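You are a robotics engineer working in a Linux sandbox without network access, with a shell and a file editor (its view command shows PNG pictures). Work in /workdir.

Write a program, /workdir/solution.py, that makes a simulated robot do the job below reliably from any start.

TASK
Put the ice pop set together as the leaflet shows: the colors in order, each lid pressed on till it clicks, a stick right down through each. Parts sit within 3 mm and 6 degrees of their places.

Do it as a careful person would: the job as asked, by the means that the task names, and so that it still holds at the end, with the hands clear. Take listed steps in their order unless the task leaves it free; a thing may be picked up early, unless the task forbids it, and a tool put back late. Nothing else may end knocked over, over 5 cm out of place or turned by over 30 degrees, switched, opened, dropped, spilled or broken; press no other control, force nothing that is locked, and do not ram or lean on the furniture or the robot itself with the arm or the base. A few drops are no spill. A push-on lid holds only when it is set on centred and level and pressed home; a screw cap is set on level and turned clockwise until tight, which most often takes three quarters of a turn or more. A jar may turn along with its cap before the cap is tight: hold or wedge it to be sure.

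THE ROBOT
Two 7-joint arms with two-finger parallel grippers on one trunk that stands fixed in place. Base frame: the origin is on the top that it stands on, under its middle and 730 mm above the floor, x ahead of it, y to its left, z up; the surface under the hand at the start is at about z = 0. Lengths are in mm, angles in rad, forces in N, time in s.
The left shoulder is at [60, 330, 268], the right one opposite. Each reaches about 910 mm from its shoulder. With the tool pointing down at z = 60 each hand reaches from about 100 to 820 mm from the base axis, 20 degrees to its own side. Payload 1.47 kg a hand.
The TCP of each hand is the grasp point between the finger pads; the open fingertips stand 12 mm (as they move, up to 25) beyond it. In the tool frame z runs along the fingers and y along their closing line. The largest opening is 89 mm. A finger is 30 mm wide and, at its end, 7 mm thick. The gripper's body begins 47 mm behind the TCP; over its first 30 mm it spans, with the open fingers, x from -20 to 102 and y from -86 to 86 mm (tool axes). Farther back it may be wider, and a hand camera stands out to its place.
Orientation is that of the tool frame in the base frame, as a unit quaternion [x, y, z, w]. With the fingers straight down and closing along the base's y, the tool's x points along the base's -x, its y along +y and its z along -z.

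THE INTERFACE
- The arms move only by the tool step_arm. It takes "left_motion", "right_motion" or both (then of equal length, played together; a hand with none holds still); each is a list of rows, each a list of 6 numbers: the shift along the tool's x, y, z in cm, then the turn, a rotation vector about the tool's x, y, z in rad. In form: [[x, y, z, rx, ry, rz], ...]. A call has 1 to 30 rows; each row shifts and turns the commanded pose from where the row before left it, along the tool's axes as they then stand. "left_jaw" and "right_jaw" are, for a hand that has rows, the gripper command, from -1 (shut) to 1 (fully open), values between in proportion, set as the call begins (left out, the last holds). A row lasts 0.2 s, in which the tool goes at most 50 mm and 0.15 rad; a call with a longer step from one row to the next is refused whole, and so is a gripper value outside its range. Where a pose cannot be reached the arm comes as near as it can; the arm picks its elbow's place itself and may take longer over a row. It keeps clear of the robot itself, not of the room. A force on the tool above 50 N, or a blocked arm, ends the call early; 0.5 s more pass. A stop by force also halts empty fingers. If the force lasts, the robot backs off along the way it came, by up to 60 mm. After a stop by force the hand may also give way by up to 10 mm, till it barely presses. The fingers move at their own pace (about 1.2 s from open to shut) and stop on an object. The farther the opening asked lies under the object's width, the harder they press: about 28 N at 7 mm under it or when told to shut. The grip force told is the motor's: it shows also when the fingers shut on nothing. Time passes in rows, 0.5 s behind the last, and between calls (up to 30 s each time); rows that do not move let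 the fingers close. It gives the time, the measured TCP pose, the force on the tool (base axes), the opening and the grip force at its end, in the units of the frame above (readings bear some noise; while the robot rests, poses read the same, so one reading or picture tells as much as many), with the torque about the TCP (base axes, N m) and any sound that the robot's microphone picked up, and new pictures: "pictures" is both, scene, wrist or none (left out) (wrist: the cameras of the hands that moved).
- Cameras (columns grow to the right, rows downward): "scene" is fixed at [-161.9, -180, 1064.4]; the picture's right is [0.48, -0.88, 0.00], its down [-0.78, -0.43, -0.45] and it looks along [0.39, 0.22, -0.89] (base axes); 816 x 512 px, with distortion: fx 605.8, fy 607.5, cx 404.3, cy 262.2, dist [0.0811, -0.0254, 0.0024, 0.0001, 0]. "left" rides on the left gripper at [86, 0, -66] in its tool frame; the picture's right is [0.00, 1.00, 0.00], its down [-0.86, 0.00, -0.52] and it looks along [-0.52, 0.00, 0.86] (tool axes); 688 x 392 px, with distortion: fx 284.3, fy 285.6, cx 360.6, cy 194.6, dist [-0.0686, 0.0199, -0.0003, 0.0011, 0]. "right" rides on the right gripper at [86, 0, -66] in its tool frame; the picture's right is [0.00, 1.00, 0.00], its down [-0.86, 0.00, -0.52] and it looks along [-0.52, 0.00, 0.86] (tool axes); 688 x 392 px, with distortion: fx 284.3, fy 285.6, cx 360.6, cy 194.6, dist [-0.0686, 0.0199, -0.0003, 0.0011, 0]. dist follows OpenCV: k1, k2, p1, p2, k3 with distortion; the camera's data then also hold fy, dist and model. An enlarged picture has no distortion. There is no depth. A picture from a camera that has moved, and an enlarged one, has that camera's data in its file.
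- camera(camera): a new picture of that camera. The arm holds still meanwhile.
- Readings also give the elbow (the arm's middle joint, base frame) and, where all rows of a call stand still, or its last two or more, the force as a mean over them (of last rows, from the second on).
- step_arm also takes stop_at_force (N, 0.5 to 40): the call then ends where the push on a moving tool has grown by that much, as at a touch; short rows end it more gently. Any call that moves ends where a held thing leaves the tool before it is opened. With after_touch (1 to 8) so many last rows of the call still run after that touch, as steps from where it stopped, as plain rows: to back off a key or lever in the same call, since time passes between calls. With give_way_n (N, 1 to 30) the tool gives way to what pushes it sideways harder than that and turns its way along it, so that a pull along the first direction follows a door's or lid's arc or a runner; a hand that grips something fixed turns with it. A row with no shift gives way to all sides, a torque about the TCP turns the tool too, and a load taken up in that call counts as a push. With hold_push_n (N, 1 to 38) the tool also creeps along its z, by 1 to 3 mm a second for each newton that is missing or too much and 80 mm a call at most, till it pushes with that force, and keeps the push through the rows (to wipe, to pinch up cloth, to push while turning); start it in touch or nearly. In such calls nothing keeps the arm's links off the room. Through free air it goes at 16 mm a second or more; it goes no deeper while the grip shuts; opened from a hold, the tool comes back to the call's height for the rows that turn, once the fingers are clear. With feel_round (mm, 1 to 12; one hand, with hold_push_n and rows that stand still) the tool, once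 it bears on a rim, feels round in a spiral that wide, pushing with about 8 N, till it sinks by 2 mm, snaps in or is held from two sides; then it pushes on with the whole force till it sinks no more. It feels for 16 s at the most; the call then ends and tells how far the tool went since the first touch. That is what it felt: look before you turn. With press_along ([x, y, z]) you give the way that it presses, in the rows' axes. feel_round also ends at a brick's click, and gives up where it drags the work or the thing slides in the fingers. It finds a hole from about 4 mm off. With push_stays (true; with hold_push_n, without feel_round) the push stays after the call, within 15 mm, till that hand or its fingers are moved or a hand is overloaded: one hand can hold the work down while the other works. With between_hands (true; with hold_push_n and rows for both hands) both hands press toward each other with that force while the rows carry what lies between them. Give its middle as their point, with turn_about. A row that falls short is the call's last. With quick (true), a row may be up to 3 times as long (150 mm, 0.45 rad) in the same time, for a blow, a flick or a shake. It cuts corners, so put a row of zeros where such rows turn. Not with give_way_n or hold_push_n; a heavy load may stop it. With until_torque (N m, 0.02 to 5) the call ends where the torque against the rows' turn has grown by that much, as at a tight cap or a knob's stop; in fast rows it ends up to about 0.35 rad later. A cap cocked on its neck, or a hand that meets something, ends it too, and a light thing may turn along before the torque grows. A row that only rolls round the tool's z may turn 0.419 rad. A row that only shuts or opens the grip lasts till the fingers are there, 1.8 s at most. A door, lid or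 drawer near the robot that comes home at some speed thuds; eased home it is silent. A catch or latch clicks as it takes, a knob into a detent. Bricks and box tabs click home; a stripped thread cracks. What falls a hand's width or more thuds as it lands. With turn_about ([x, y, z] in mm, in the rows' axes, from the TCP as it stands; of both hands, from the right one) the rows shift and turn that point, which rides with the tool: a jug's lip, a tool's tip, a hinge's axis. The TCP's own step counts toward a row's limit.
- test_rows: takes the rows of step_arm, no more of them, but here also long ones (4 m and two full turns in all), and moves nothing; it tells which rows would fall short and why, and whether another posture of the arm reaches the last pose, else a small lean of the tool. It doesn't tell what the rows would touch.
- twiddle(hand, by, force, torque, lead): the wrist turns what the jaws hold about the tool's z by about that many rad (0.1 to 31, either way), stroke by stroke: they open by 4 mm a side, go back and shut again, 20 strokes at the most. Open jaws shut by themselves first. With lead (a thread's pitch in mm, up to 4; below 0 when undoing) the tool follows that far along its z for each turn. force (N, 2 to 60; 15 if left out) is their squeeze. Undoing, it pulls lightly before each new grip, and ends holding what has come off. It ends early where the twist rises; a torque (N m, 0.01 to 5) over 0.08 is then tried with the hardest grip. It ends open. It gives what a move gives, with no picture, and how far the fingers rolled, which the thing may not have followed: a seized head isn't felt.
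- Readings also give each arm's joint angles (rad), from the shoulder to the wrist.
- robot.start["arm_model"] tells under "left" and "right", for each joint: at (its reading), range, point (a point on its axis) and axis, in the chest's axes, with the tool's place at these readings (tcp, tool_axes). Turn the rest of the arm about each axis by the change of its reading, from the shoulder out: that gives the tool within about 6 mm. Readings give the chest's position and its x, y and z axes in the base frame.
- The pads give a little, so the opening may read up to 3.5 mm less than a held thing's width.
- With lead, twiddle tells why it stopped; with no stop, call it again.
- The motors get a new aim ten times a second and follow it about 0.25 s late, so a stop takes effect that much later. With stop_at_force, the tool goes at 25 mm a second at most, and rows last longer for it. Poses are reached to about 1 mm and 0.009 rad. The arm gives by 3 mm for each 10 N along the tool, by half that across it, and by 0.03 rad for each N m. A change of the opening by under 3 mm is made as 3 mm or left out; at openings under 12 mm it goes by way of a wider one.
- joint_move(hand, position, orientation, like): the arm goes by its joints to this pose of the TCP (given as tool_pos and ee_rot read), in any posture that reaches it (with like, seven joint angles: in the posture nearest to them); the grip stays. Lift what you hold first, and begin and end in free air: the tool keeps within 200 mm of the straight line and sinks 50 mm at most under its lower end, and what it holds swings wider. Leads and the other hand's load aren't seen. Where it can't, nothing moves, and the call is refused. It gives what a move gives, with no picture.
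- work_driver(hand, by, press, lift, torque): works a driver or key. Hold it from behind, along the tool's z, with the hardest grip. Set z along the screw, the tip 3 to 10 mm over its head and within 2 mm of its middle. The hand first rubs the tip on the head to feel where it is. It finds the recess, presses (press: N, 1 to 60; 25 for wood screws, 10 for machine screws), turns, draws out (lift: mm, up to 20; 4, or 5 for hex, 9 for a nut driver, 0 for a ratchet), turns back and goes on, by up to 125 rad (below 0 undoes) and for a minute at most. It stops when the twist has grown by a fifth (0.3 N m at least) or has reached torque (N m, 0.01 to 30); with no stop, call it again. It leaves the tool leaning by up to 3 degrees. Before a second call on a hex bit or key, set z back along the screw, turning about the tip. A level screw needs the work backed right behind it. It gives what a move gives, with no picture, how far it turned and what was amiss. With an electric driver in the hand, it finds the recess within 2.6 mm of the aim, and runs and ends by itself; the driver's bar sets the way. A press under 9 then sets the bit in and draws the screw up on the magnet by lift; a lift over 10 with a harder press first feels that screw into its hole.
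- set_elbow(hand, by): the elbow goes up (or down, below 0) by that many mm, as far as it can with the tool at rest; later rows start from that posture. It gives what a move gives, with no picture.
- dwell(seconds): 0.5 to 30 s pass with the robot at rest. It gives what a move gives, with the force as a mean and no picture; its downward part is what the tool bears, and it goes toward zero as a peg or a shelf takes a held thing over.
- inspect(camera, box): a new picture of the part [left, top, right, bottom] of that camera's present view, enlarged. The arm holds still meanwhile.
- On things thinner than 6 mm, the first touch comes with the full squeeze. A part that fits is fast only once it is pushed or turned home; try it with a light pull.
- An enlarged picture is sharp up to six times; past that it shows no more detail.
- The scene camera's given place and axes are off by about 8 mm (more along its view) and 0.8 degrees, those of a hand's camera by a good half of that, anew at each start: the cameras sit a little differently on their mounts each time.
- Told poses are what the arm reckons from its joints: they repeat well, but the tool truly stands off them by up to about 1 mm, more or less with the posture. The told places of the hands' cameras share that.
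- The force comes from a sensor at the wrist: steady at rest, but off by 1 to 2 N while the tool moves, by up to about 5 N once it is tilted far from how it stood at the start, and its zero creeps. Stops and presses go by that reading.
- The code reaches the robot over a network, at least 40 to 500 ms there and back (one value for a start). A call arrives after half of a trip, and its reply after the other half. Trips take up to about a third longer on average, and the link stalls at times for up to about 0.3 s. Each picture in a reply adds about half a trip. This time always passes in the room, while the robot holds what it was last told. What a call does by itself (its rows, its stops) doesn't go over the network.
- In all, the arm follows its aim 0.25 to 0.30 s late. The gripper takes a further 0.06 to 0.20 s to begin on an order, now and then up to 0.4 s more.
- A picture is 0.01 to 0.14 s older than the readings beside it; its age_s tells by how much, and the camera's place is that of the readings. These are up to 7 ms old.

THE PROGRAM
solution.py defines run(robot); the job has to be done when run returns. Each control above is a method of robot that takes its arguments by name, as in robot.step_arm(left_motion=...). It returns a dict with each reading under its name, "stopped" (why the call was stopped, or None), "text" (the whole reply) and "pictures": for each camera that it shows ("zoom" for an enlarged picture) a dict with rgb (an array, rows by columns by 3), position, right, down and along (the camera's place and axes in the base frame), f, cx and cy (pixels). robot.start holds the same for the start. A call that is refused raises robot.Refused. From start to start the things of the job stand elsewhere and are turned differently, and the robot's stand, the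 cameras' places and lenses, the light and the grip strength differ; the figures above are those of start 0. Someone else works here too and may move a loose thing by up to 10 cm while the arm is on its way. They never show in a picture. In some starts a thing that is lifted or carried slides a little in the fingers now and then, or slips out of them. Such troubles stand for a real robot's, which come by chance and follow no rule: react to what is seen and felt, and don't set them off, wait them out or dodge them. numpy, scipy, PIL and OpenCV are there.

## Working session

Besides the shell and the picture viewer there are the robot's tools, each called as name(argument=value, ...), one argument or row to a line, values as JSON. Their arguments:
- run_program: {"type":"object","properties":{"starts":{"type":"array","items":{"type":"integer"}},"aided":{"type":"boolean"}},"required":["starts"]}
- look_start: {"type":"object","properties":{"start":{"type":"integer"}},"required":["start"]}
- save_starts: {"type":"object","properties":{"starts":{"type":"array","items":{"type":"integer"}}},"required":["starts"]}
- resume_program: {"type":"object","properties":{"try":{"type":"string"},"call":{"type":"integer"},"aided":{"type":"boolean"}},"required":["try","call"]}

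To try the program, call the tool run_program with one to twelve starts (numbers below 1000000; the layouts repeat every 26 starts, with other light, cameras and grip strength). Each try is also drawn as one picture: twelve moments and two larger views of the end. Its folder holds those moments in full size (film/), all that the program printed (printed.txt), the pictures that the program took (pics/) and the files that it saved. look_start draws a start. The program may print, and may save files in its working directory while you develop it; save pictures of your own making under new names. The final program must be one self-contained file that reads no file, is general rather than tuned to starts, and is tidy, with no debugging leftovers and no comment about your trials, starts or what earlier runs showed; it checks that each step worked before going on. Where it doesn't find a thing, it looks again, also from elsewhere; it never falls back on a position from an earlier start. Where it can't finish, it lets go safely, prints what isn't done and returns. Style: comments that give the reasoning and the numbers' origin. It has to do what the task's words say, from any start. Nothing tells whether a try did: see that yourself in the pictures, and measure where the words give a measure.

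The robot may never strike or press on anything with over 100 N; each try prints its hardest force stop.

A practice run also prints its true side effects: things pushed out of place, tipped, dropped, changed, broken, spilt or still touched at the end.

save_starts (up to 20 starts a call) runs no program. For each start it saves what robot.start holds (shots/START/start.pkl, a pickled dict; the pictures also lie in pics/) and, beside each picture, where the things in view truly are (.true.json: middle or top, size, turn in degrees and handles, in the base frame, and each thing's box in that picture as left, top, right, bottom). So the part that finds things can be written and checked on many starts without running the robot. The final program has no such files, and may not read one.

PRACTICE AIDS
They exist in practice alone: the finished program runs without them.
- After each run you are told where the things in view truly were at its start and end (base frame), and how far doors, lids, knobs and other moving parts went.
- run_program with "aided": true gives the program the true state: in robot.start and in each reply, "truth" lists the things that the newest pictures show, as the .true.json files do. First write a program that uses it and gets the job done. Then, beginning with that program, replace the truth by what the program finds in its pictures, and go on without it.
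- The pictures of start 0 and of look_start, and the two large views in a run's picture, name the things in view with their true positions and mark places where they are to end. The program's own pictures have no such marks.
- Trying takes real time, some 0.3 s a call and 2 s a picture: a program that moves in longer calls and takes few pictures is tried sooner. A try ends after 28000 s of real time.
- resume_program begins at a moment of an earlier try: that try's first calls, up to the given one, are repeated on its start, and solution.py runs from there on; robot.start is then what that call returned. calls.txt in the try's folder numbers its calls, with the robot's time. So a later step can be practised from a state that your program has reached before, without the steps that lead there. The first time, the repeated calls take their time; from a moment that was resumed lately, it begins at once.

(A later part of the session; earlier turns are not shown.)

run_program(
  starts=[93,96,74,75,76,77,78,79,80,81],
)

```text
start 93: the program ran to its end; ended at 1386 s after 988 calls; force stops 0; side effects: none; picture: runs/049_start93/film.png
truly, at the start (base frame, mm): drip tray middle [293.0, 56.0, 9.0], turned -84.0 degrees; end stand middle [165.0, 3.0, 41.0], turned -164.0 degrees; end stand middle [500.0, 355.0, 41.0], turned 26.0 degrees; rack plate middle [434.0, 108.0, 5.0], turned 86.0 degrees; red pop mold middle [161.0, 226.0, 40.0], turned -175.0 degrees; wooden stick middle [466.0, -106.0, 73.0], turned -106.0 degrees; wooden stick middle [456.0, -141.0, 73.0], turned -106.0 degrees; yellow pop mold middle [369.0, 339.0, 40.0], turned 84.0 degrees; wooden stick middle [446.0, -175.0, 73.0], turned -106.0 degrees; green pop mold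 middle [296.0, 271.0, 40.0], turned 89.0 degrees; wooden stick middle [436.0, -210.0, 73.0], turned -106.0 degrees; purple pop mold middle [385.0, 469.0, 40.0], turned 156.0 degrees; wooden stick middle [426.0, -244.0, 73.0], turned -106.0 degrees; red mold lid middle [305.0, -221.0, 12.0], turned -68.0 degrees; yellow mold lid middle [329.0, -314.0, 12.0], turned -95.0 degrees; green mold lid middle [173.0, -107.0, 12.0], turned -65.0 degrees
truly, at the end (base frame, mm): drip tray middle [294.0, 56.0, 9.0], turned -84.0 degrees; end stand middle [307.0, -82.0, 45.0], turned -85.0 degrees; end stand middle [281.0, 193.0, 45.0], turned 96.0 degrees; rack plate middle [294.0, 55.0, 77.0], turned 96.0 degrees; red pop mold middle [285.0, 155.0, 60.0], turned -159.0 degrees; wooden stick middle [301.0, -43.0, 91.0], turned -117.0 degrees; orange pop mold middle [288.0, 104.0, 60.0], turned 20.0 degrees; wooden stick middle [298.0, 4.0, 92.0], turned -111.0 degrees; yellow pop mold middle [293.0, 56.0, 60.0], turned 15.0 degrees; wooden stick middle [293.0, 55.0, 92.0], turned -115.0 degrees; green pop mold middle [299.0, 5.0, 60.0], turned 122.0 degrees; wooden stick middle [288.0, 105.0, 92.0], turned -113.0 degrees; purple pop mold middle [303.0, -43.0, 60.0], turned -39.0 degrees; wooden stick middle [284.0, 154.0, 92.0], turned -113.0 degrees; red mold lid middle [285.0, 155.0, 103.0], turned -67.0 degrees; orange mold lid middle [288.0, 104.0, 103.0], turned -153.0 degrees

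start 96: the program ran to its end; ended at 1386 s after 841 calls; force stops 0; side effects: none; picture: runs/049_start96/film.png
truly, at the start (base frame, mm): drip tray middle [382.0, -154.0, 9.0], turned -46.0 degrees; end stand middle [45.0, -151.0, 41.0], turned -47.0 degrees; rack plate middle [460.0, -84.0, 5.0], turned -43.0 degrees; red pop mold middle [197.0, 62.0, 40.0], turned -26.0 degrees; wooden stick middle [616.0, -258.0, 73.0], turned -51.0 degrees; orange pop mold middle [198.0, -150.0, 40.0], turned 26.0 degrees; wooden stick middle [639.0, -286.0, 73.0], turned -51.0 degrees; yellow pop mold middle [137.0, 174.0, 40.0], turned -92.0 degrees; wooden stick middle [661.0, -314.0, 73.0], turned -51.0 degrees; green pop mold middle [299.0, 180.0, 40.0], turned 128.0 degrees; wooden stick middle [684.0, -343.0, 73.0], turned -51.0 degrees; purple pop mold middle [113.0, -195.0, 40.0], turned -147.0 degrees; wooden stick middle [706.0, -371.0, 73.0], turned -51.0 degrees; red mold lid middle [561.0, -343.0, 12.0], turned -75.0 degrees; orange mold lid middle [547.0, -561.0, 12.0], turned -16.0 degrees; yellow mold lid middle [414.0, -505.0, 12.0], turned -175.0 degrees
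truly, at the end (base frame, mm): drip tray middle [382.0, -154.0, 9.0], turned -46.0 degrees; end stand middle [477.0, -254.0, 45.0], turned -46.0 degrees; end stand middle [286.0, -55.0, 45.0], turned 134.0 degrees; rack plate middle [382.0, -155.0, 77.0], turned -46.0 degrees; red pop mold middle [312.0, -82.0, 60.0], turned 2.0 degrees; wooden stick middle [450.0, -226.0, 92.0], turned -31.0 degrees; orange pop mold middle [347.0, -118.0, 60.0], turned -92.0 degrees; wooden stick middle [416.0, -190.0, 92.0], turned -28.0 degrees; yellow pop mold middle [381.0, -154.0, 60.0], turned -79.0 degrees; wooden stick middle [381.0, -155.0, 92.0], turned -17.0 degrees; green pop mold middle [416.0, -190.0, 60.0], turned 84.0 degrees; wooden stick middle [347.0, -118.0, 92.0], turned -13.0 degrees; purple pop mold middle [451.0, -226.0, 60.0], turned 90.0 degrees; wooden stick middle [311.0, -82.0, 92.0], turned -15.0 degrees; red mold lid middle [312.0, -82.0, 103.0], turned -73.0 degrees; orange mold lid middle [347.0, -118.0, 103.0], turned 59.0 degrees

start 74: the program ran to its end; ended at 1596 s after 973 calls; force stops 1, the hardest at 50 N; side effects: none; picture: runs/049_start74/film.png
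truly, at the start (base frame, mm): drip tray middle [191.0, 148.0, 9.0], turned 98.0 degrees; end stand middle [255.0, 446.0, 41.0], turned -171.0 degrees; end stand middle [173.0, 387.0, 41.0], turned -83.0 degrees; rack plate middle [403.0, 172.0, 5.0], turned -89.0 degrees; red pop mold middle [263.0, 531.0, 40.0], turned 92.0 degrees; wooden stick middle [444.0, -45.0, 73.0], turned -90.0 degrees; orange pop mold middle [388.0, 624.0, 40.0], turned 104.0 degrees; wooden stick middle [444.0, -81.0, 73.0], turned -90.0 degrees; yellow pop mold middle [70.0, 535.0, 40.0], turned 81.0 degrees; wooden stick middle [444.0, -117.0, 73.0], turned -90.0 degrees; green pop mold middle [439.0, 471.0, 40.0], turned -59.0 degrees; wooden stick middle [444.0, -153.0, 73.0], turned -90.0 degrees; purple pop mold middle [325.0, 311.0, 40.0], turned 144.0 degrees; wooden stick middle [443.0, -189.0, 73.0], turned -90.0 degrees; red mold lid middle [286.0, -89.0, 12.0], turned -123.0 degrees; yellow mold lid middle [272.0, -201.0, 12.0], turned -161.0 degrees
truly, at the end (base frame, mm): drip tray middle [191.0, 148.0, 9.0], turned 98.0 degrees; end stand middle [172.0, 285.0, 45.0], turned -82.0 degrees; end stand middle [211.0, 11.0, 45.0], turned -82.0 degrees; rack plate middle [191.0, 148.0, 77.0], turned 98.0 degrees; red pop mold middle [205.0, 49.0, 60.0], turned 134.0 degrees; wooden stick middle [176.0, 247.0, 92.0], turned -82.0 degrees; orange pop mold middle [197.0, 98.0, 60.0], turned 2.0 degrees; wooden stick middle [183.0, 197.0, 92.0], turned -173.0 degrees; yellow pop mold middle [191.0, 149.0, 60.0], turned -67.0 degrees; wooden stick middle [191.0, 149.0, 92.0], turned -113.0 degrees; green pop mold middle [183.0, 198.0, 60.0], turned -83.0 degrees; wooden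 stick middle [197.0, 98.0, 92.0], turned -139.0 degrees; purple pop mold middle [177.0, 246.0, 60.0], turned 106.0 degrees; wooden stick middle [205.0, 49.0, 92.0], turned -100.0 degrees; red mold lid middle [205.0, 49.0, 103.0], turned -135.0 degrees; orange mold lid middle [197.0, 98.0, 103.0], turned -6.0 degrees

start 75: the program ran to its end; ended at 1406 s after 779 calls; force stops 0; side effects: none; picture: runs/049_start75/film.png
truly, at the start (base frame, mm): drip tray middle [321.0, -33.0, 9.0], turned -91.0 degrees; end stand middle [187.0, 10.0, 41.0], turned -152.0 degrees; end stand middle [437.0, 209.0, 41.0], turned 164.0 degrees; rack plate middle [445.0, -40.0, 5.0], turned -92.0 degrees; red pop mold middle [451.0, 423.0, 40.0], turned 170.0 degrees; wooden stick middle [410.0, -265.0, 73.0], turned -76.0 degrees; orange pop mold middle [171.0, 90.0, 40.0], turned -13.0 degrees; wooden stick middle [418.0, -300.0, 73.0], turned -76.0 degrees; yellow pop mold middle [184.0, 162.0, 40.0], turned 38.0 degrees; wooden stick middle [427.0, -335.0, 73.0], turned -76.0 degrees; green pop mold middle [168.0, 377.0, 40.0], turned 75.0 degrees; wooden stick middle [436.0, -370.0, 73.0], turned -76.0 degrees; purple pop mold middle [320.0, 205.0, 40.0], turned 116.0 degrees; wooden stick middle [445.0, -405.0, 73.0], turned -76.0 degrees; red mold lid middle [326.0, -241.0, 12.0], turned -74.0 degrees; orange mold lid middle [216.0, -495.0, 12.0], turned -60.0 degrees
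truly, at the end (base frame, mm): drip tray middle [321.0, -33.0, 9.0], turned -91.0 degrees; end stand middle [318.0, -171.0, 45.0], turned -91.0 degrees; end stand middle [324.0, 105.0, 45.0], turned 89.0 degrees; rack plate middle [321.0, -32.0, 77.0], turned -91.0 degrees; red pop mold middle [323.0, 67.0, 60.0], turned 50.0 degrees; wooden stick middle [320.0, -133.0, 92.0], turned -46.0 degrees; orange pop mold middle [322.0, 17.0, 60.0], turned 1.0 degrees; wooden stick middle [319.0, -83.0, 92.0], turned -76.0 degrees; yellow pop mold middle [321.0, -32.0, 60.0], turned 43.0 degrees; wooden stick middle [321.0, -32.0, 92.0], turned -75.0 degrees; green pop mold middle [319.0, -82.0, 60.0], turned -46.0 degrees; wooden stick middle [322.0, 17.0, 92.0], turned -76.0 degrees; purple pop mold middle [320.0, -133.0, 60.0], turned 144.0 degrees; wooden stick middle [323.0, 67.0, 92.0], turned -76.0 degrees; red mold lid middle [323.0, 67.0, 103.0], turned -156.0 degrees; orange mold lid middle [322.0, 17.0, 103.0], turned 69.0 degrees

start 76: the program ran to its end; ended at 1291 s after 789 calls; force stops 0; side effects: none; picture: runs/049_start76/film.png
truly, at the start (base frame, mm): drip tray middle [313.0, 80.0, 9.0], turned -93.0 degrees; end stand middle [402.0, -69.0, 41.0], turned 172.0 degrees; end stand middle [388.0, 295.0, 41.0], turned 27.0 degrees; rack plate middle [473.0, -29.0, 5.0], turned -89.0 degrees; red pop mold middle [138.0, 148.0, 40.0], turned 173.0 degrees; wooden stick middle [389.0, -166.0, 73.0], turned -88.0 degrees; orange pop mold middle [192.0, 71.0, 40.0], turned 79.0 degrees; wooden stick middle [390.0, -202.0, 73.0], turned -88.0 degrees; yellow pop mold middle [229.0, 359.0, 40.0], turned -19.0 degrees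; wooden stick middle [391.0, -238.0, 73.0], turned -88.0 degrees; green pop mold middle [250.0, 550.0, 40.0], turned 113.0 degrees; wooden stick middle [392.0, -274.0, 73.0], turned -88.0 degrees; purple pop mold middle [464.0, 326.0, 40.0], turned -10.0 degrees; wooden stick middle [393.0, -310.0, 73.0], turned -88.0 degrees; red mold lid middle [285.0, -209.0, 12.0], turned -57.0 degrees; orange mold lid middle [280.0, -362.0, 12.0], turned 18.0 degrees
truly, at the end (base frame, mm): drip tray middle [312.0, 80.0, 9.0], turned -93.0 degrees; end stand middle [305.0, -57.0, 45.0], turned 87.0 degrees; end stand middle [319.0, 218.0, 45.0], turned -93.0 degrees; rack plate middle [311.0, 80.0, 77.0], turned -93.0 degrees; red pop mold middle [316.0, 180.0, 60.0], turned 157.0 degrees; wooden stick middle [305.0, -19.0, 92.0], turned -79.0 degrees; orange pop mold middle [314.0, 129.0, 60.0], turned 57.0 degrees; wooden stick middle [308.0, 30.0, 92.0], turned -48.0 degrees; yellow pop mold middle [311.0, 81.0, 60.0], turned -125.0 degrees; wooden stick middle [311.0, 80.0, 92.0], turned -123.0 degrees; green pop mold middle [309.0, 29.0, 60.0], turned 4.0 degrees; wooden stick middle [313.0, 129.0, 92.0], turned -123.0 degrees; purple pop mold middle [306.0, -20.0, 60.0], turned -57.0 degrees; wooden stick middle [316.0, 180.0, 92.0], turned -122.0 degrees; red mold lid middle [316.0, 180.0, 103.0], turned -44.0 degrees; orange mold lid middle [314.0, 129.0, 103.0], turned 21.0 degrees

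start 77: the program ran to its end; ended at 1426 s after 847 calls; force stops 0; side effects: none; picture: runs/049_start77/film.png
truly, at the start (base frame, mm): drip tray middle [327.0, 73.0, 9.0], turned 82.0 degrees; end stand middle [199.0, -18.0, 41.0], turned 79.0 degrees; end stand middle [351.0, 289.0, 41.0], turned 69.0 degrees; rack plate middle [451.0, -67.0, 5.0], turned -87.0 degrees; wooden stick middle [403.0, -256.0, 73.0], turned -91.0 degrees; orange pop mold middle [229.0, -151.0, 40.0], turned 78.0 degrees; wooden stick middle [402.0, -292.0, 73.0], turned -91.0 degrees; wooden stick middle [402.0, -328.0, 73.0], turned -91.0 degrees; green pop mold middle [448.0, 175.0, 40.0], turned 82.0 degrees; wooden stick middle [402.0, -364.0, 73.0], turned -91.0 degrees; purple pop mold middle [447.0, 383.0, 40.0], turned 31.0 degrees; wooden stick middle [401.0, -400.0, 73.0], turned -91.0 degrees; red mold lid middle [325.0, -260.0, 12.0], turned -66.0 degrees; orange mold lid middle [73.0, -459.0, 12.0], turned -62.0 degrees; yellow mold lid middle [290.0, -352.0, 12.0], turned -58.0 degrees; green mold lid middle [211.0, -282.0, 12.0], turned 67.0 degrees
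truly, at the end (base frame, mm): drip tray middle [328.0, 73.0, 9.0], turned 82.0 degrees; end stand middle [310.0, -64.0, 45.0], turned 82.0 degrees; end stand middle [346.0, 210.0, 45.0], turned 82.0 degrees; rack plate middle [327.0, 73.0, 77.0], turned -97.0 degrees; red pop mold middle [313.0, -26.0, 60.0], turned 116.0 degrees; wooden stick middle [341.0, 171.0, 92.0], turned -52.0 degrees; orange pop mold middle [320.0, 23.0, 60.0], turned 57.0 degrees; wooden stick middle [334.0, 122.0, 92.0], turned -112.0 degrees; yellow pop mold middle [326.0, 73.0, 60.0], turned -23.0 degrees; wooden stick middle [326.0, 73.0, 92.0], turned -111.0 degrees; green pop mold middle [334.0, 123.0, 60.0], turned 90.0 degrees; wooden stick middle [320.0, 22.0, 92.0], turned -112.0 degrees; purple pop mold middle [341.0, 172.0, 60.0], turned -80.0 degrees; wooden stick middle [313.0, -26.0, 92.0], turned -113.0 degrees; red mold lid middle [313.0, -26.0, 103.0], turned 48.0 degrees; orange mold lid middle [320.0, 23.0, 103.0], turned 23.0 degrees

start 78: the program ran to its end; ended at 1522 s after 848 calls; force stops 0; side effects: none; picture: runs/049_start78/film.png
truly, at the start (base frame, mm): drip tray middle [260.0, 24.0, 9.0], turned -84.0 degrees; end stand middle [331.0, 374.0, 41.0], turned 134.0 degrees; end stand middle [364.0, 298.0, 41.0], turned 67.0 degrees; rack plate middle [405.0, 1.0, 5.0], turned -95.0 degrees; red pop mold middle [450.0, 248.0, 40.0], turned 85.0 degrees; wooden stick middle [396.0, -209.0, 73.0], turned -77.0 degrees; orange pop mold middle [113.0, -6.0, 40.0], turned -36.0 degrees; wooden stick middle [404.0, -245.0, 73.0], turned -77.0 degrees; yellow pop mold middle [72.0, 193.0, 40.0], turned 96.0 degrees; wooden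 stick middle [412.0, -280.0, 73.0], turned -77.0 degrees; green pop mold middle [230.0, 307.0, 40.0], turned 94.0 degrees; wooden stick middle [420.0, -315.0, 73.0], turned -77.0 degrees; purple pop mold middle [79.0, 75.0, 40.0], turned -40.0 degrees; wooden stick middle [428.0, -350.0, 73.0], turned -77.0 degrees; red mold lid middle [262.0, -292.0, 12.0], turned -73.0 degrees; orange mold lid middle [159.0, -413.0, 12.0], turned 32.0 degrees
truly, at the end (base frame, mm): drip tray middle [259.0, 24.0, 9.0], turned -84.0 degrees; end stand middle [246.0, 161.0, 45.0], turned 96.0 degrees; end stand middle [273.0, -113.0, 45.0], turned 96.0 degrees; rack plate middle [260.0, 23.0, 77.0], turned -84.0 degrees; red pop mold middle [250.0, 123.0, 60.0], turned 45.0 degrees; wooden stick middle [269.0, -77.0, 92.0], turned -39.0 degrees; orange pop mold middle [254.0, 74.0, 60.0], turned 56.0 degrees; wooden stick middle [265.0, -27.0, 92.0], turned -67.0 degrees; yellow pop mold middle [259.0, 24.0, 60.0], turned 79.0 degrees; wooden stick middle [259.0, 24.0, 92.0], turned -69.0 degrees; green pop mold middle [265.0, -26.0, 60.0], turned 69.0 degrees; wooden stick middle [254.0, 73.0, 92.0], turned -40.0 degrees; purple pop mold middle [270.0, -76.0, 60.0], turned -166.0 degrees; wooden stick middle [249.0, 122.0, 92.0], turned -67.0 degrees; red mold lid middle [250.0, 123.0, 103.0], turned -100.0 degrees; orange mold lid middle [254.0, 74.0, 103.0], turned -5.0 degrees

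start 79: the program ran to its end; ended at 1364 s after 928 calls; force stops 0; side effects: none; picture: runs/049_start79/film.png
truly, at the start (base frame, mm): drip tray middle [286.0, 97.0, 9.0], turned -95.0 degrees; end stand middle [210.0, 334.0, 41.0], turned 157.0 degrees; end stand middle [250.0, 435.0, 41.0], turned -83.0 degrees; rack plate middle [416.0, 67.0, 5.0], turned -91.0 degrees; red pop mold middle [489.0, 193.0, 40.0], turned -85.0 degrees; wooden stick middle [381.0, -170.0, 73.0], turned -91.0 degrees; orange pop mold middle [157.0, 443.0, 40.0], turned 25.0 degrees; wooden stick middle [381.0, -206.0, 73.0], turned -91.0 degrees; yellow pop mold middle [475.0, 338.0, 40.0], turned -9.0 degrees; wooden stick middle [380.0, -242.0, 73.0], turned -91.0 degrees; green pop mold middle [165.0, 139.0, 40.0], turned -111.0 degrees; wooden stick middle [380.0, -278.0, 73.0], turned -91.0 degrees; purple pop mold middle [289.0, 350.0, 40.0], turned -106.0 degrees; wooden stick middle [379.0, -314.0, 73.0], turned -91.0 degrees; red mold lid middle [260.0, -182.0, 12.0], turned -110.0 degrees; orange mold lid middle [192.0, -375.0, 12.0], turned 77.0 degrees
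truly, at the end (base frame, mm): drip tray middle [286.0, 97.0, 9.0], turned -95.0 degrees; end stand middle [273.0, -41.0, 45.0], turned 85.0 degrees; end stand middle [298.0, 234.0, 45.0], turned -95.0 degrees; rack plate middle [285.0, 96.0, 77.0], turned -95.0 degrees; red pop mold middle [294.0, 196.0, 60.0], turned -45.0 degrees; wooden stick middle [277.0, -4.0, 92.0], turned -71.0 degrees; orange pop mold middle [289.0, 145.0, 60.0], turned -106.0 degrees; wooden stick middle [280.0, 48.0, 92.0], turned -49.0 degrees; yellow pop mold middle [286.0, 96.0, 60.0], turned -78.0 degrees; wooden stick middle [287.0, 96.0, 91.0], turned -94.0 degrees; green pop mold middle [281.0, 47.0, 60.0], turned -102.0 degrees; wooden stick middle [290.0, 145.0, 92.0], turned -73.0 degrees; purple pop mold middle [277.0, -3.0, 60.0], turned -116.0 degrees; wooden stick middle [295.0, 196.0, 92.0], turned -80.0 degrees; red mold lid middle [294.0, 196.0, 103.0], turned -128.0 degrees; orange mold lid middle [289.0, 145.0, 103.0], turned 122.0 degrees

start 80: the program ran to its end; ended at 1179 s after 856 calls; force stops 0; side effects: none; picture: runs/049_start80/film.png
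truly, at the start (base frame, mm): drip tray middle [310.0, -40.0, 9.0], turned -90.0 degrees; end stand middle [426.0, 184.0, 41.0], turned 6.0 degrees; end stand middle [479.0, 110.0, 41.0], turned -156.0 degrees; rack plate middle [421.0, -98.0, 5.0], turned -87.0 degrees; red pop mold middle [219.0, 128.0, 40.0], turned -82.0 degrees; wooden stick middle [384.0, -291.0, 73.0], turned -91.0 degrees; orange pop mold middle [207.0, 42.0, 40.0], turned -167.0 degrees; wooden stick middle [384.0, -327.0, 73.0], turned -91.0 degrees; yellow pop mold middle [241.0, 204.0, 40.0], turned -147.0 degrees; wooden stick middle [384.0, -363.0, 73.0], turned -91.0 degrees; green pop mold middle [487.0, 393.0, 40.0], turned -53.0 degrees; wooden stick middle [383.0, -399.0, 73.0], turned -91.0 degrees; purple pop mold middle [359.0, 352.0, 40.0], turned -49.0 degrees; wooden stick middle [383.0, -435.0, 73.0], turned -91.0 degrees; red mold lid middle [209.0, -187.0, 12.0], turned -62.0 degrees; orange mold lid middle [199.0, -449.0, 12.0], turned -152.0 degrees
truly, at the end (base frame, mm): drip tray middle [310.0, -40.0, 9.0], turned -90.0 degrees; end stand middle [310.0, 98.0, 45.0], turned -90.0 degrees; end stand middle [310.0, -178.0, 45.0], turned -90.0 degrees; rack plate middle [309.0, -40.0, 77.0], turned -90.0 degrees; red pop mold middle [309.0, 59.0, 60.0], turned -97.0 degrees; wooden stick middle [310.0, -141.0, 92.0], turned -58.0 degrees; orange pop mold middle [309.0, 10.0, 60.0], turned 178.0 degrees; wooden stick middle [309.0, -89.0, 92.0], turned -74.0 degrees; yellow pop mold middle [308.0, -40.0, 60.0], turned -164.0 degrees; wooden stick middle [308.0, -41.0, 92.0], turned -75.0 degrees; green pop mold middle [309.0, -89.0, 60.0], turned -159.0 degrees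; wooden stick middle [309.0, 9.0, 92.0], turned -75.0 degrees; purple pop mold middle [310.0, -140.0, 60.0], turned -106.0 degrees; wooden stick middle [309.0, 59.0, 92.0], turned -75.0 degrees; red mold lid middle [309.0, 59.0, 103.0], turned -120.0 degrees; orange mold lid middle [309.0, 10.0, 103.0], turned -47.0 degrees

start 81: the program ran to its end; ended at 1119 s after 707 calls; force stops 0; side effects: none; picture: runs/049_start81/film.png
truly, at the start (base frame, mm): drip tray middle [307.0, -136.0, 9.0], turned -46.0 degrees; end stand middle [309.0, 113.0, 41.0], turned -120.0 degrees; end stand middle [-115.0, 163.0, 41.0], turned -128.0 degrees; rack plate middle [359.0, -41.0, 5.0], turned -44.0 degrees; red pop mold middle [107.0, 199.0, 40.0], turned -131.0 degrees; wooden stick middle [541.0, -204.0, 73.0], turned -30.0 degrees; orange pop mold middle [181.0, -179.0, 40.0], turned 131.0 degrees; wooden stick middle [572.0, -222.0, 73.0], turned -30.0 degrees; yellow pop mold middle [222.0, 150.0, 40.0], turned 76.0 degrees; wooden stick middle [604.0, -240.0, 73.0], turned -30.0 degrees; green pop mold middle [64.0, -181.0, 40.0], turned -167.0 degrees; wooden stick middle [635.0, -258.0, 73.0], turned -30.0 degrees; purple pop mold middle [143.0, 63.0, 40.0], turned 52.0 degrees; wooden stick middle [666.0, -276.0, 73.0], turned -30.0 degrees; red mold lid middle [406.0, -328.0, 12.0], turned -55.0 degrees; orange mold lid middle [398.0, -526.0, 12.0], turned -26.0 degrees
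truly, at the end (base frame, mm): drip tray middle [308.0, -136.0, 9.0], turned -46.0 degrees; end stand middle [403.0, -235.0, 45.0], turned -46.0 degrees; end stand middle [211.0, -37.0, 45.0], turned -46.0 degrees; rack plate middle [307.0, -136.0, 77.0], turned -46.0 degrees; red pop mold middle [238.0, -64.0, 60.0], turned -103.0 degrees; wooden stick middle [377.0, -209.0, 92.0], turned -16.0 degrees; orange pop mold middle [273.0, -100.0, 60.0], turned 160.0 degrees; wooden stick middle [341.0, -171.0, 92.0], turned -78.0 degrees; yellow pop mold middle [308.0, -137.0, 60.0], turned -45.0 degrees; wooden stick middle [308.0, -137.0, 92.0], turned -50.0 degrees; green pop mold middle [341.0, -171.0, 60.0], turned 57.0 degrees; wooden stick middle [272.0, -100.0, 92.0], turned -31.0 degrees; purple pop mold middle [377.0, -209.0, 60.0], turned -29.0 degrees; wooden stick middle [238.0, -65.0, 92.0], turned -14.0 degrees; red mold lid middle [238.0, -64.0, 103.0], turned -40.0 degrees; orange mold lid middle [273.0, -100.0, 103.0], turned 66.0 degrees
```

```bash
cd /workdir; python tmp/sm.py 049 | cut -c1-900
```

```text
049_start74:  cal:plate 4 0.93 cal:plate 4 0.95 survey#63 a<-23 a<-30 rP> rM< [#167 red mold DROP] rM<22~ rM<37~ rM< oM< yM<-23 gM<-23 pM<-30 rL< [#403 red lid misfit] oL<-30~ oL> yL< [#520 yellow lid DROP] yL< [#586 yellow lid misfit] gL>-15!?!?!?!?!? pL<-30 i> i> i> i>-15 i<-15
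  SEEN left [-1.56, -2.74] [-1.61, -1.77] [-2.32, -1.51] [0.27, -1.92] [-1.33, -0.56] [3.93, 4.0, 4.0, 4.0, 4.0]
  NUDGE red lid left [-2.94, 1.15, 0.0] left [0.23, -0.11, -0.2] force [-0.5, 0.6, 2.5]
  NUDGE orange lid left [-1.98, 1.33, 0.0] left [0.17, -0.22, 0.0] force [-0.5, 0.1, 0.1]
  NUDGE yellow lid left [-1.83, 2.08, 0.0] left [-0.09, -0.3, 0.1] force [-0.3, 0.0, -0.1]
  NUDGE green lid left [-1.86, -0.55, 0.0] left [-0.0, 0.2, 0.1] force [-0.2, 0.1, 0.3]
  SEEN left [-1.65, -1.4] [-0.44, 0.23] [0.86, -0.45] [0.21, 0.71] [-0.6, 0.4] [4.0, 3.63, 3.75, 3.7, 4.0]
  NUDGE red lid left [-1.62, 1.43, 0.0] left [-0.79, 0.61, 0.2] force [-0.6, 0.0, -0.1]
  SEEN left [-0.04, -0.41] [-0.4, 0.5] [0.97, -0.25] [0.3, 0.92] [-0.63, 0.5] [4.0, 3.35, 3.63, 3.66, 4.0]
  low: id stand 0.42/0.46; id stand 0.45/0.45; #229 red mold 0.54
   t 1566.7 cpu 137
049_start75:  cal:plate 4 0.98 cal:plate 4 0.97 survey#62 a> a< rP> rM< oM> yM> [#232 yellow mold DROP] yM> gM<-30 pM> rL< oL> yL< gL< pL> i> i> i> i> i>
  SEEN right [-0.35, 0.75] [-1.92, 1.92] [-0.66, 0.81] [1.06, 2.07] [0.16, 1.39] [4.0, 4.0, 3.87, 4.0, 4.0]
  NUDGE orange lid right [-1.96, -1.88, 0.0] left [-0.03, 0.2, -0.1] force [0.9, -0.1, -0.1]
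  NUDGE green lid right [-2.05, 1.1, -0.0] left [0.08, -0.59, -0.1] force [0.8, -1.0, -0.1]
  SEEN right [-0.27, -0.04] [0.19, -0.34] [-0.6, 0.3] [-0.63, -1.09] [0.14, 1.17] [4.0, 3.74, 3.85, 3.69, 4.0]
  low: id stand 0.39/0.54
   t 1371.8 cpu 99
049_start76:  cal:plate 4 1.00 cal:plate 4 1.00 survey#77 a< a> rP< [#151 rack plate missing] rP> rM> oM> yM<-30 gM< pM< rL< oL<15~ oL< yL>-30~ yL> gL< pL<-23~ pL< i> i> i> i< i<
  SEEN left [0.06, -1.09] [0.56, -0.57] [0.1, -0.15] [1.47, -0.41] [0.99, -1.04] [4.0, 3.86, 3.98, 4.0, 4.0]
  low: id orange mold 0.48/0.31; #151 rack plate 0.33
   t 1261.6 cpu 124
049_start77:  cal:plate 4 0.97 cal:plate 4 0.97 survey#66 a> a< rP> rM<-15 oM< yM> gM> pM< rL< oL>-30~ oL< yL> gL<-23~ gL< pL> i> i> i> i> i>
  SEEN right [-0.6, 0.7] [-1.18, -0.55] [0.85, -1.77] [-0.48, -1.66] [-1.19, -1.46] [3.79, 4.0, 3.83, 4.0, 4.0]
  NUDGE yellow lid right [-1.86, -0.62, 0.0] left [0.1, -0.09, -0.2] force [0.5, 0.0, -0.3]
  NUDGE green lid right [-1.59, 0.68, 0.0] left [0.97, 0.12, -0.2] force [1.3, 0.5, -0.4]
  NUDGE purple lid right [-1.3, 1.36, 0.0] left [0.14, -0.19, 0.2] force [1.3, 0.0, -0.4]
  SEEN right [-0.28, 1.32] [-1.05, 0.39] [0.21, 1.06] [-0.8, 1.85] [-0.18, 1.98] [3.97, 3.94, 4.0, 3.8, 3.85]
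  NUDGE green lid right [1.94, 0.56, -0.0] left [-0.05, -0.09, 0.2] force [0.4, 0.4, -0.4]
  NUDGE purple lid right [1.98, -0.06, -0.0] left [-0.04, -0.27, 0.2] force [0.5, 0.3, -0.6]
  SEEN right [-0.25, 1.36] [-1.03, 0.4] [0.31, 1.1] [0.46, -0.13] [0.37, -0.52] [3.95, 4.0, 3.91, 4.0, 4.0]
  low: id stand 0.45/0.43
   t 1392.8 cpu 103
049_start78:  cal:plate 4 1.00 cal:plate 4 1.00 survey#65 a<-15 [#88 stand misfit] a< rP> rM< oM> yM<-23 gM>-15!? [#270 right hand cannot get down to green mold] gM>-23 pM> rL< oL>-30~ oL< yL<-30~ yL< gL< [#516 green lid DROP] gL< pL> [#620 purple lid misfit] i> i> i> i> i>
  SEEN right [1.21, 0.53] [1.09, 1.49] [1.88, 0.67] [0.92, 0.95] [0.74, 0.32] [4.0, 3.67, 4.0, 4.0, 4.0]
  NUDGE orange lid right [-1.59, 0.94, -0.0] left [-0.09, 0.2, 0.1] force [-0.3, 0.1, 0.2]
  NUDGE yellow lid right [-0.85, 1.81, 0.0] left [0.12, 0.64, -0.0] force [-0.3, 0.0, 0.0]
  SEEN right [1.33, 0.47] [0.26, 0.37] [0.42, -0.14] [0.8, 0.92] [0.61, 0.28] [4.0, 3.58, 4.0, 4.0, 3.92]
   t 1485.4 cpu 110
049_start79:  cal:plate 4 1.00 cal:plate 4 1.00 survey#65 a<-15 a<-30 rP< rM> oM<-30 yM< gM> pM>15 rL< oL>-30~ oL< yL>-30~ yL> gL< [#512 green lid misfit] pL> i> i> i> i< i>
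  SEEN right [0.87, 0.76] [1.12, 2.26] [2.1, 1.55] [0.69, -0.06] [0.39, 1.96] [4.0, 3.98, 3.85, 3.88, 4.0]
  NUDGE orange lid right [-2.15, 1.33, 0.0] left [0.35, -0.01, -0.1] force [0.7, 0.3, 0.6]
  NUDGE yellow lid right [-1.35, 2.23, 0.0] left [0.16, 0.08, -0.2] force [0.9, 0.3, 0.5]
  NUDGE purple lid right [-1.91, 0.58, 0.0] left [0.05, 0.15, 0.1] force [2.0, 0.0, 0.7]
  SEEN right [-0.04, -0.6] [0.88, -1.81] [-0.06, -2.12] [0.08, -1.63] [0.58, -2.48] [3.97, 3.82, 3.74, 3.78, 3.88]
  NUDGE orange lid right [1.88, 0.7, 0.0] left [0.15, -0.32, -0.0] force [0.1, 0.3, 0.6]
  NUDGE yellow lid right [2.1, -0.26, 0.0] left [0.14, -0.4, -0.0] force [0.1, 0.4, 0.4]
  NUDGE purple lid right [2.52, 0.35, 0.0] left [0.05, -0.07, -0.3] force [0.3, 0.0, 0.6]
  SEEN right [0.19, -0.76] [1.22, -0.94] [1.15, 0.07] [0.13, -1.91] [2.01, 0.15] [4.0, 3.9, 3.77, 3.86, 4.0]
  NUDGE green lid right [1.91, -0.04, 0.0] left [-0.03, -0.34, 0.1] force [-0.1, 0.4, 0.8]
  NUDGE purple lid right [0.04, 2.01, 0.0] left [0.45, -0.84, 0.0] force [0.2, 0.5, 0.6]
  SEEN right [0.46, -0.61] [1.43, -0.6] [1.45, 0.57] [0.36, -0.58] [0.82, 0.23] [4.0, 3.66, 3.84, 3.74, 4.0]
  low: id orange mold 0.49/0.25; id stand 0.38/0.35
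   t 1327.9 cpu 103
049_start80:  cal:plate 4 0.98 cal:plate 4 0.97 survey#65 a> a< rP> rM> oM> yM> gM< pM< rL< oL>-30~ oL< yL<-23~ yL< gL>-30~ gL< pL> i> i> i> i> i>
  SEEN right [-0.03, 2.53] [-1.42, 1.79] [0.97, 2.88] [0.46, 2.63] [0.81, 1.92] [4.0, 4.0, 4.0, 4.0, 4.0]
  NUDGE red lid right [-2.53, -0.05, -0.0] left [-0.18, 0.35, -0.1] force [0.5, 0.4, 0.3]
  NUDGE orange lid right [-1.78, -1.43, -0.0] left [-0.13, 0.07, -0.0] force [0.5, 0.5, 0.1]
  NUDGE yellow lid right [-2.89, 0.95, 0.0] left [0.11, 0.05, 0.2] force [0.2, 0.6, 0.3]
  NUDGE green lid right [-2.63, 0.44, 0.0] left [0.21, -0.16, -0.1] force [-0.1, 0.1, 0.5]
  NUDGE purple lid right [-1.92, 0.8, 0.0] left [-0.05, 0.33, -0.2] force [-0.1, 0.5, 0.4]
  SEEN right [0.12, -0.47] [0.03, -0.77] [-0.2, -1.32] [-0.72, -1.12] [-0.57, -1.66] [4.0, 3.61, 3.79, 3.75, 3.9]
  NUDGE purple lid right [1.67, -0.55, -0.0] left [-0.38, 0.09, 0.1] force [0.0, 0.5, 0.4]
  SEEN right [0.14, -0.48] [0.06, -0.79] [-0.16, -1.29] [-0.7, -1.12] [0.46, 0.47] [4.0, 3.59, 3.88, 3.86, 4.0]
  low: #289 rack plate 0.46
   t 1153.4 cpu 102
049_start81:  cal:plate 4 1.00 cal:plate 4 0.98 survey#69 a< a< rP> rM<-23 oM<15 yM> gM>-30 pM> rL> oL> yL> gL< pL> i> i> i> i> i>
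  SEEN right [0.1, 0.03] [0.16, 0.42] [0.92, 0.21] [-0.85, -1.89] [0.91, -1.18] [4.0, 4.0, 4.0, 3.84, 3.98]
  NUDGE green lid right [1.95, 0.71, 0.0] left [-0.5, -0.19, -0.3] force [0.2, -0.7, 0.8]
  SEEN right [-0.03, 0.06] [0.15, 0.43] [0.82, 0.23] [-0.7, -0.12] [0.82, -1.16] [4.0, 4.0, 4.0, 3.89, 4.0]
   t 1081.5 cpu 89
049_start93:  cal:plate 4 0.98 cal:plate 4 0.98 survey#71 a< a< rP> rM<-30 oM<-30 yM< gM> pM< [#289 purple mold missing] pM>37~ pM< rL< oL>-30~ oL< yL< gL< pL>-30~ pL< i> [#665 stick misfit] i> i> i> i<
  SEEN left [-1.27, 2.16] [-2.16, 2.6] [-2.02, 1.45] [-2.07, 1.43] [-1.22, 1.69] [4.0, 4.0, 3.8, 3.65, 3.91]
  NUDGE red lid left [-2.02, -1.48, -0.0] left [0.26, 0.08, 0.2] force [0.0, -0.5, -0.4]
  NUDGE orange lid left [-2.37, -2.41, -0.0] left [-0.33, 0.17, -0.1] force [-0.6, 0.5, 1.8]
  NUDGE yellow lid left [-1.24, -2.15, -0.0] left [0.2, 0.57, -0.1] force [-0.5, 0.8, 2.2]
  NUDGE green lid left [-1.22, -2.2, -0.0] left [-0.05, -0.03, -0.2] force [0.7, -0.1, 2.2]
  NUDGE purple lid left [-1.56, -1.38, -0.0] left [0.01, 0.42, 0.09] force [-0.2, -0.9, -0.6]
  SEEN left [0.03, 1.11] [0.78, 2.39] [0.7, 1.14] [0.52, -0.68] [1.08, -1.85] [4.0, 3.51, 3.97, 4.0, 4.0]
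  NUDGE orange lid left [-2.45, 0.54, -0.0] left [-0.1, 0.36, 0.1] force [-0.1, -0.7, -0.5]
  NUDGE purple lid left [1.74, 1.26, 0.0] left [0.03, -0.33, -0.2] force [-1.0, -1.3, 2.1]
  SEEN left [0.29, 1.58] [0.58, 0.36] [0.93, 2.24] [1.05, 0.64] [-0.04, 2.48] [4.0, 3.79, 3.78, 3.95, 3.23]
  NUDGE yellow lid left [-2.32, 0.7, -0.0] left [-0.11, -0.27, -0.1] force [-0.4, -0.7, -0.7]
  NUDGE purple lid left [-2.46, -0.28, -0.0] left [0.2, -0.16, -0.1] force [-0.1, -0.7, -0.4]
  SEEN left [0.45, 0.79] [0.7, -0.34] [-0.2, -0.41] [1.06, 0.03] [-0.47, -0.54] [4.0, 3.6, 3.99, 3.95, 3.8]
  low: #336 purple mold 0.41; #336 purple mold 0.37; #336 purple mold 0.41; #580 purple lid 0.48; #580 purple lid 0.49
   t 1360.3 cpu 121
049_start96:  cal:plate 4 1.00 cal:plate 4 1.00 survey#62 a>-30~ a< a>-15 rP< rM> oM< [#229 orange mold missing] oM<37~ oM< yM>-15 gM> pM>-30 rL> oL> yL> gL> pL> i> i> i> i> i>
  SEEN right [-0.22, -1.84] [0.62, -2.23] [-0.01, 0.12] [0.28, -1.95] [1.47, -1.53] [4.0, 4.0, 4.0, 3.8, 3.72]
  NUDGE red lid right [1.49, 1.11, 0.0] left [-0.05, -0.78, 0.0] force [0.9, -0.1, 0.1]
  NUDGE orange lid right [1.19, 1.98, 0.0] left [0.23, 0.08, -0.1] force [0.7, -0.2, 0.0]
  NUDGE green lid right [1.22, 1.55, 0.0] left [-0.7, 0.33, 0.3] force [0.7, -0.2, 0.2]
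  NUDGE purple lid right [0.1, 2.12, 0.0] left [-0.21, -0.17, -0.0] force [0.6, -0.1, 0.2]
  SEEN right [-0.51, -0.03] [-0.6, 0.45] [-0.12, 0.26] [0.66, 0.38] [-0.27, 0.65] [4.0, 4.0, 4.0, 3.65, 3.69]
  low: id yellow lid 0.49/0.29; id stand 0.42/0.61; #294 orange mold 0.33
   t 1350.0 cpu 114
```

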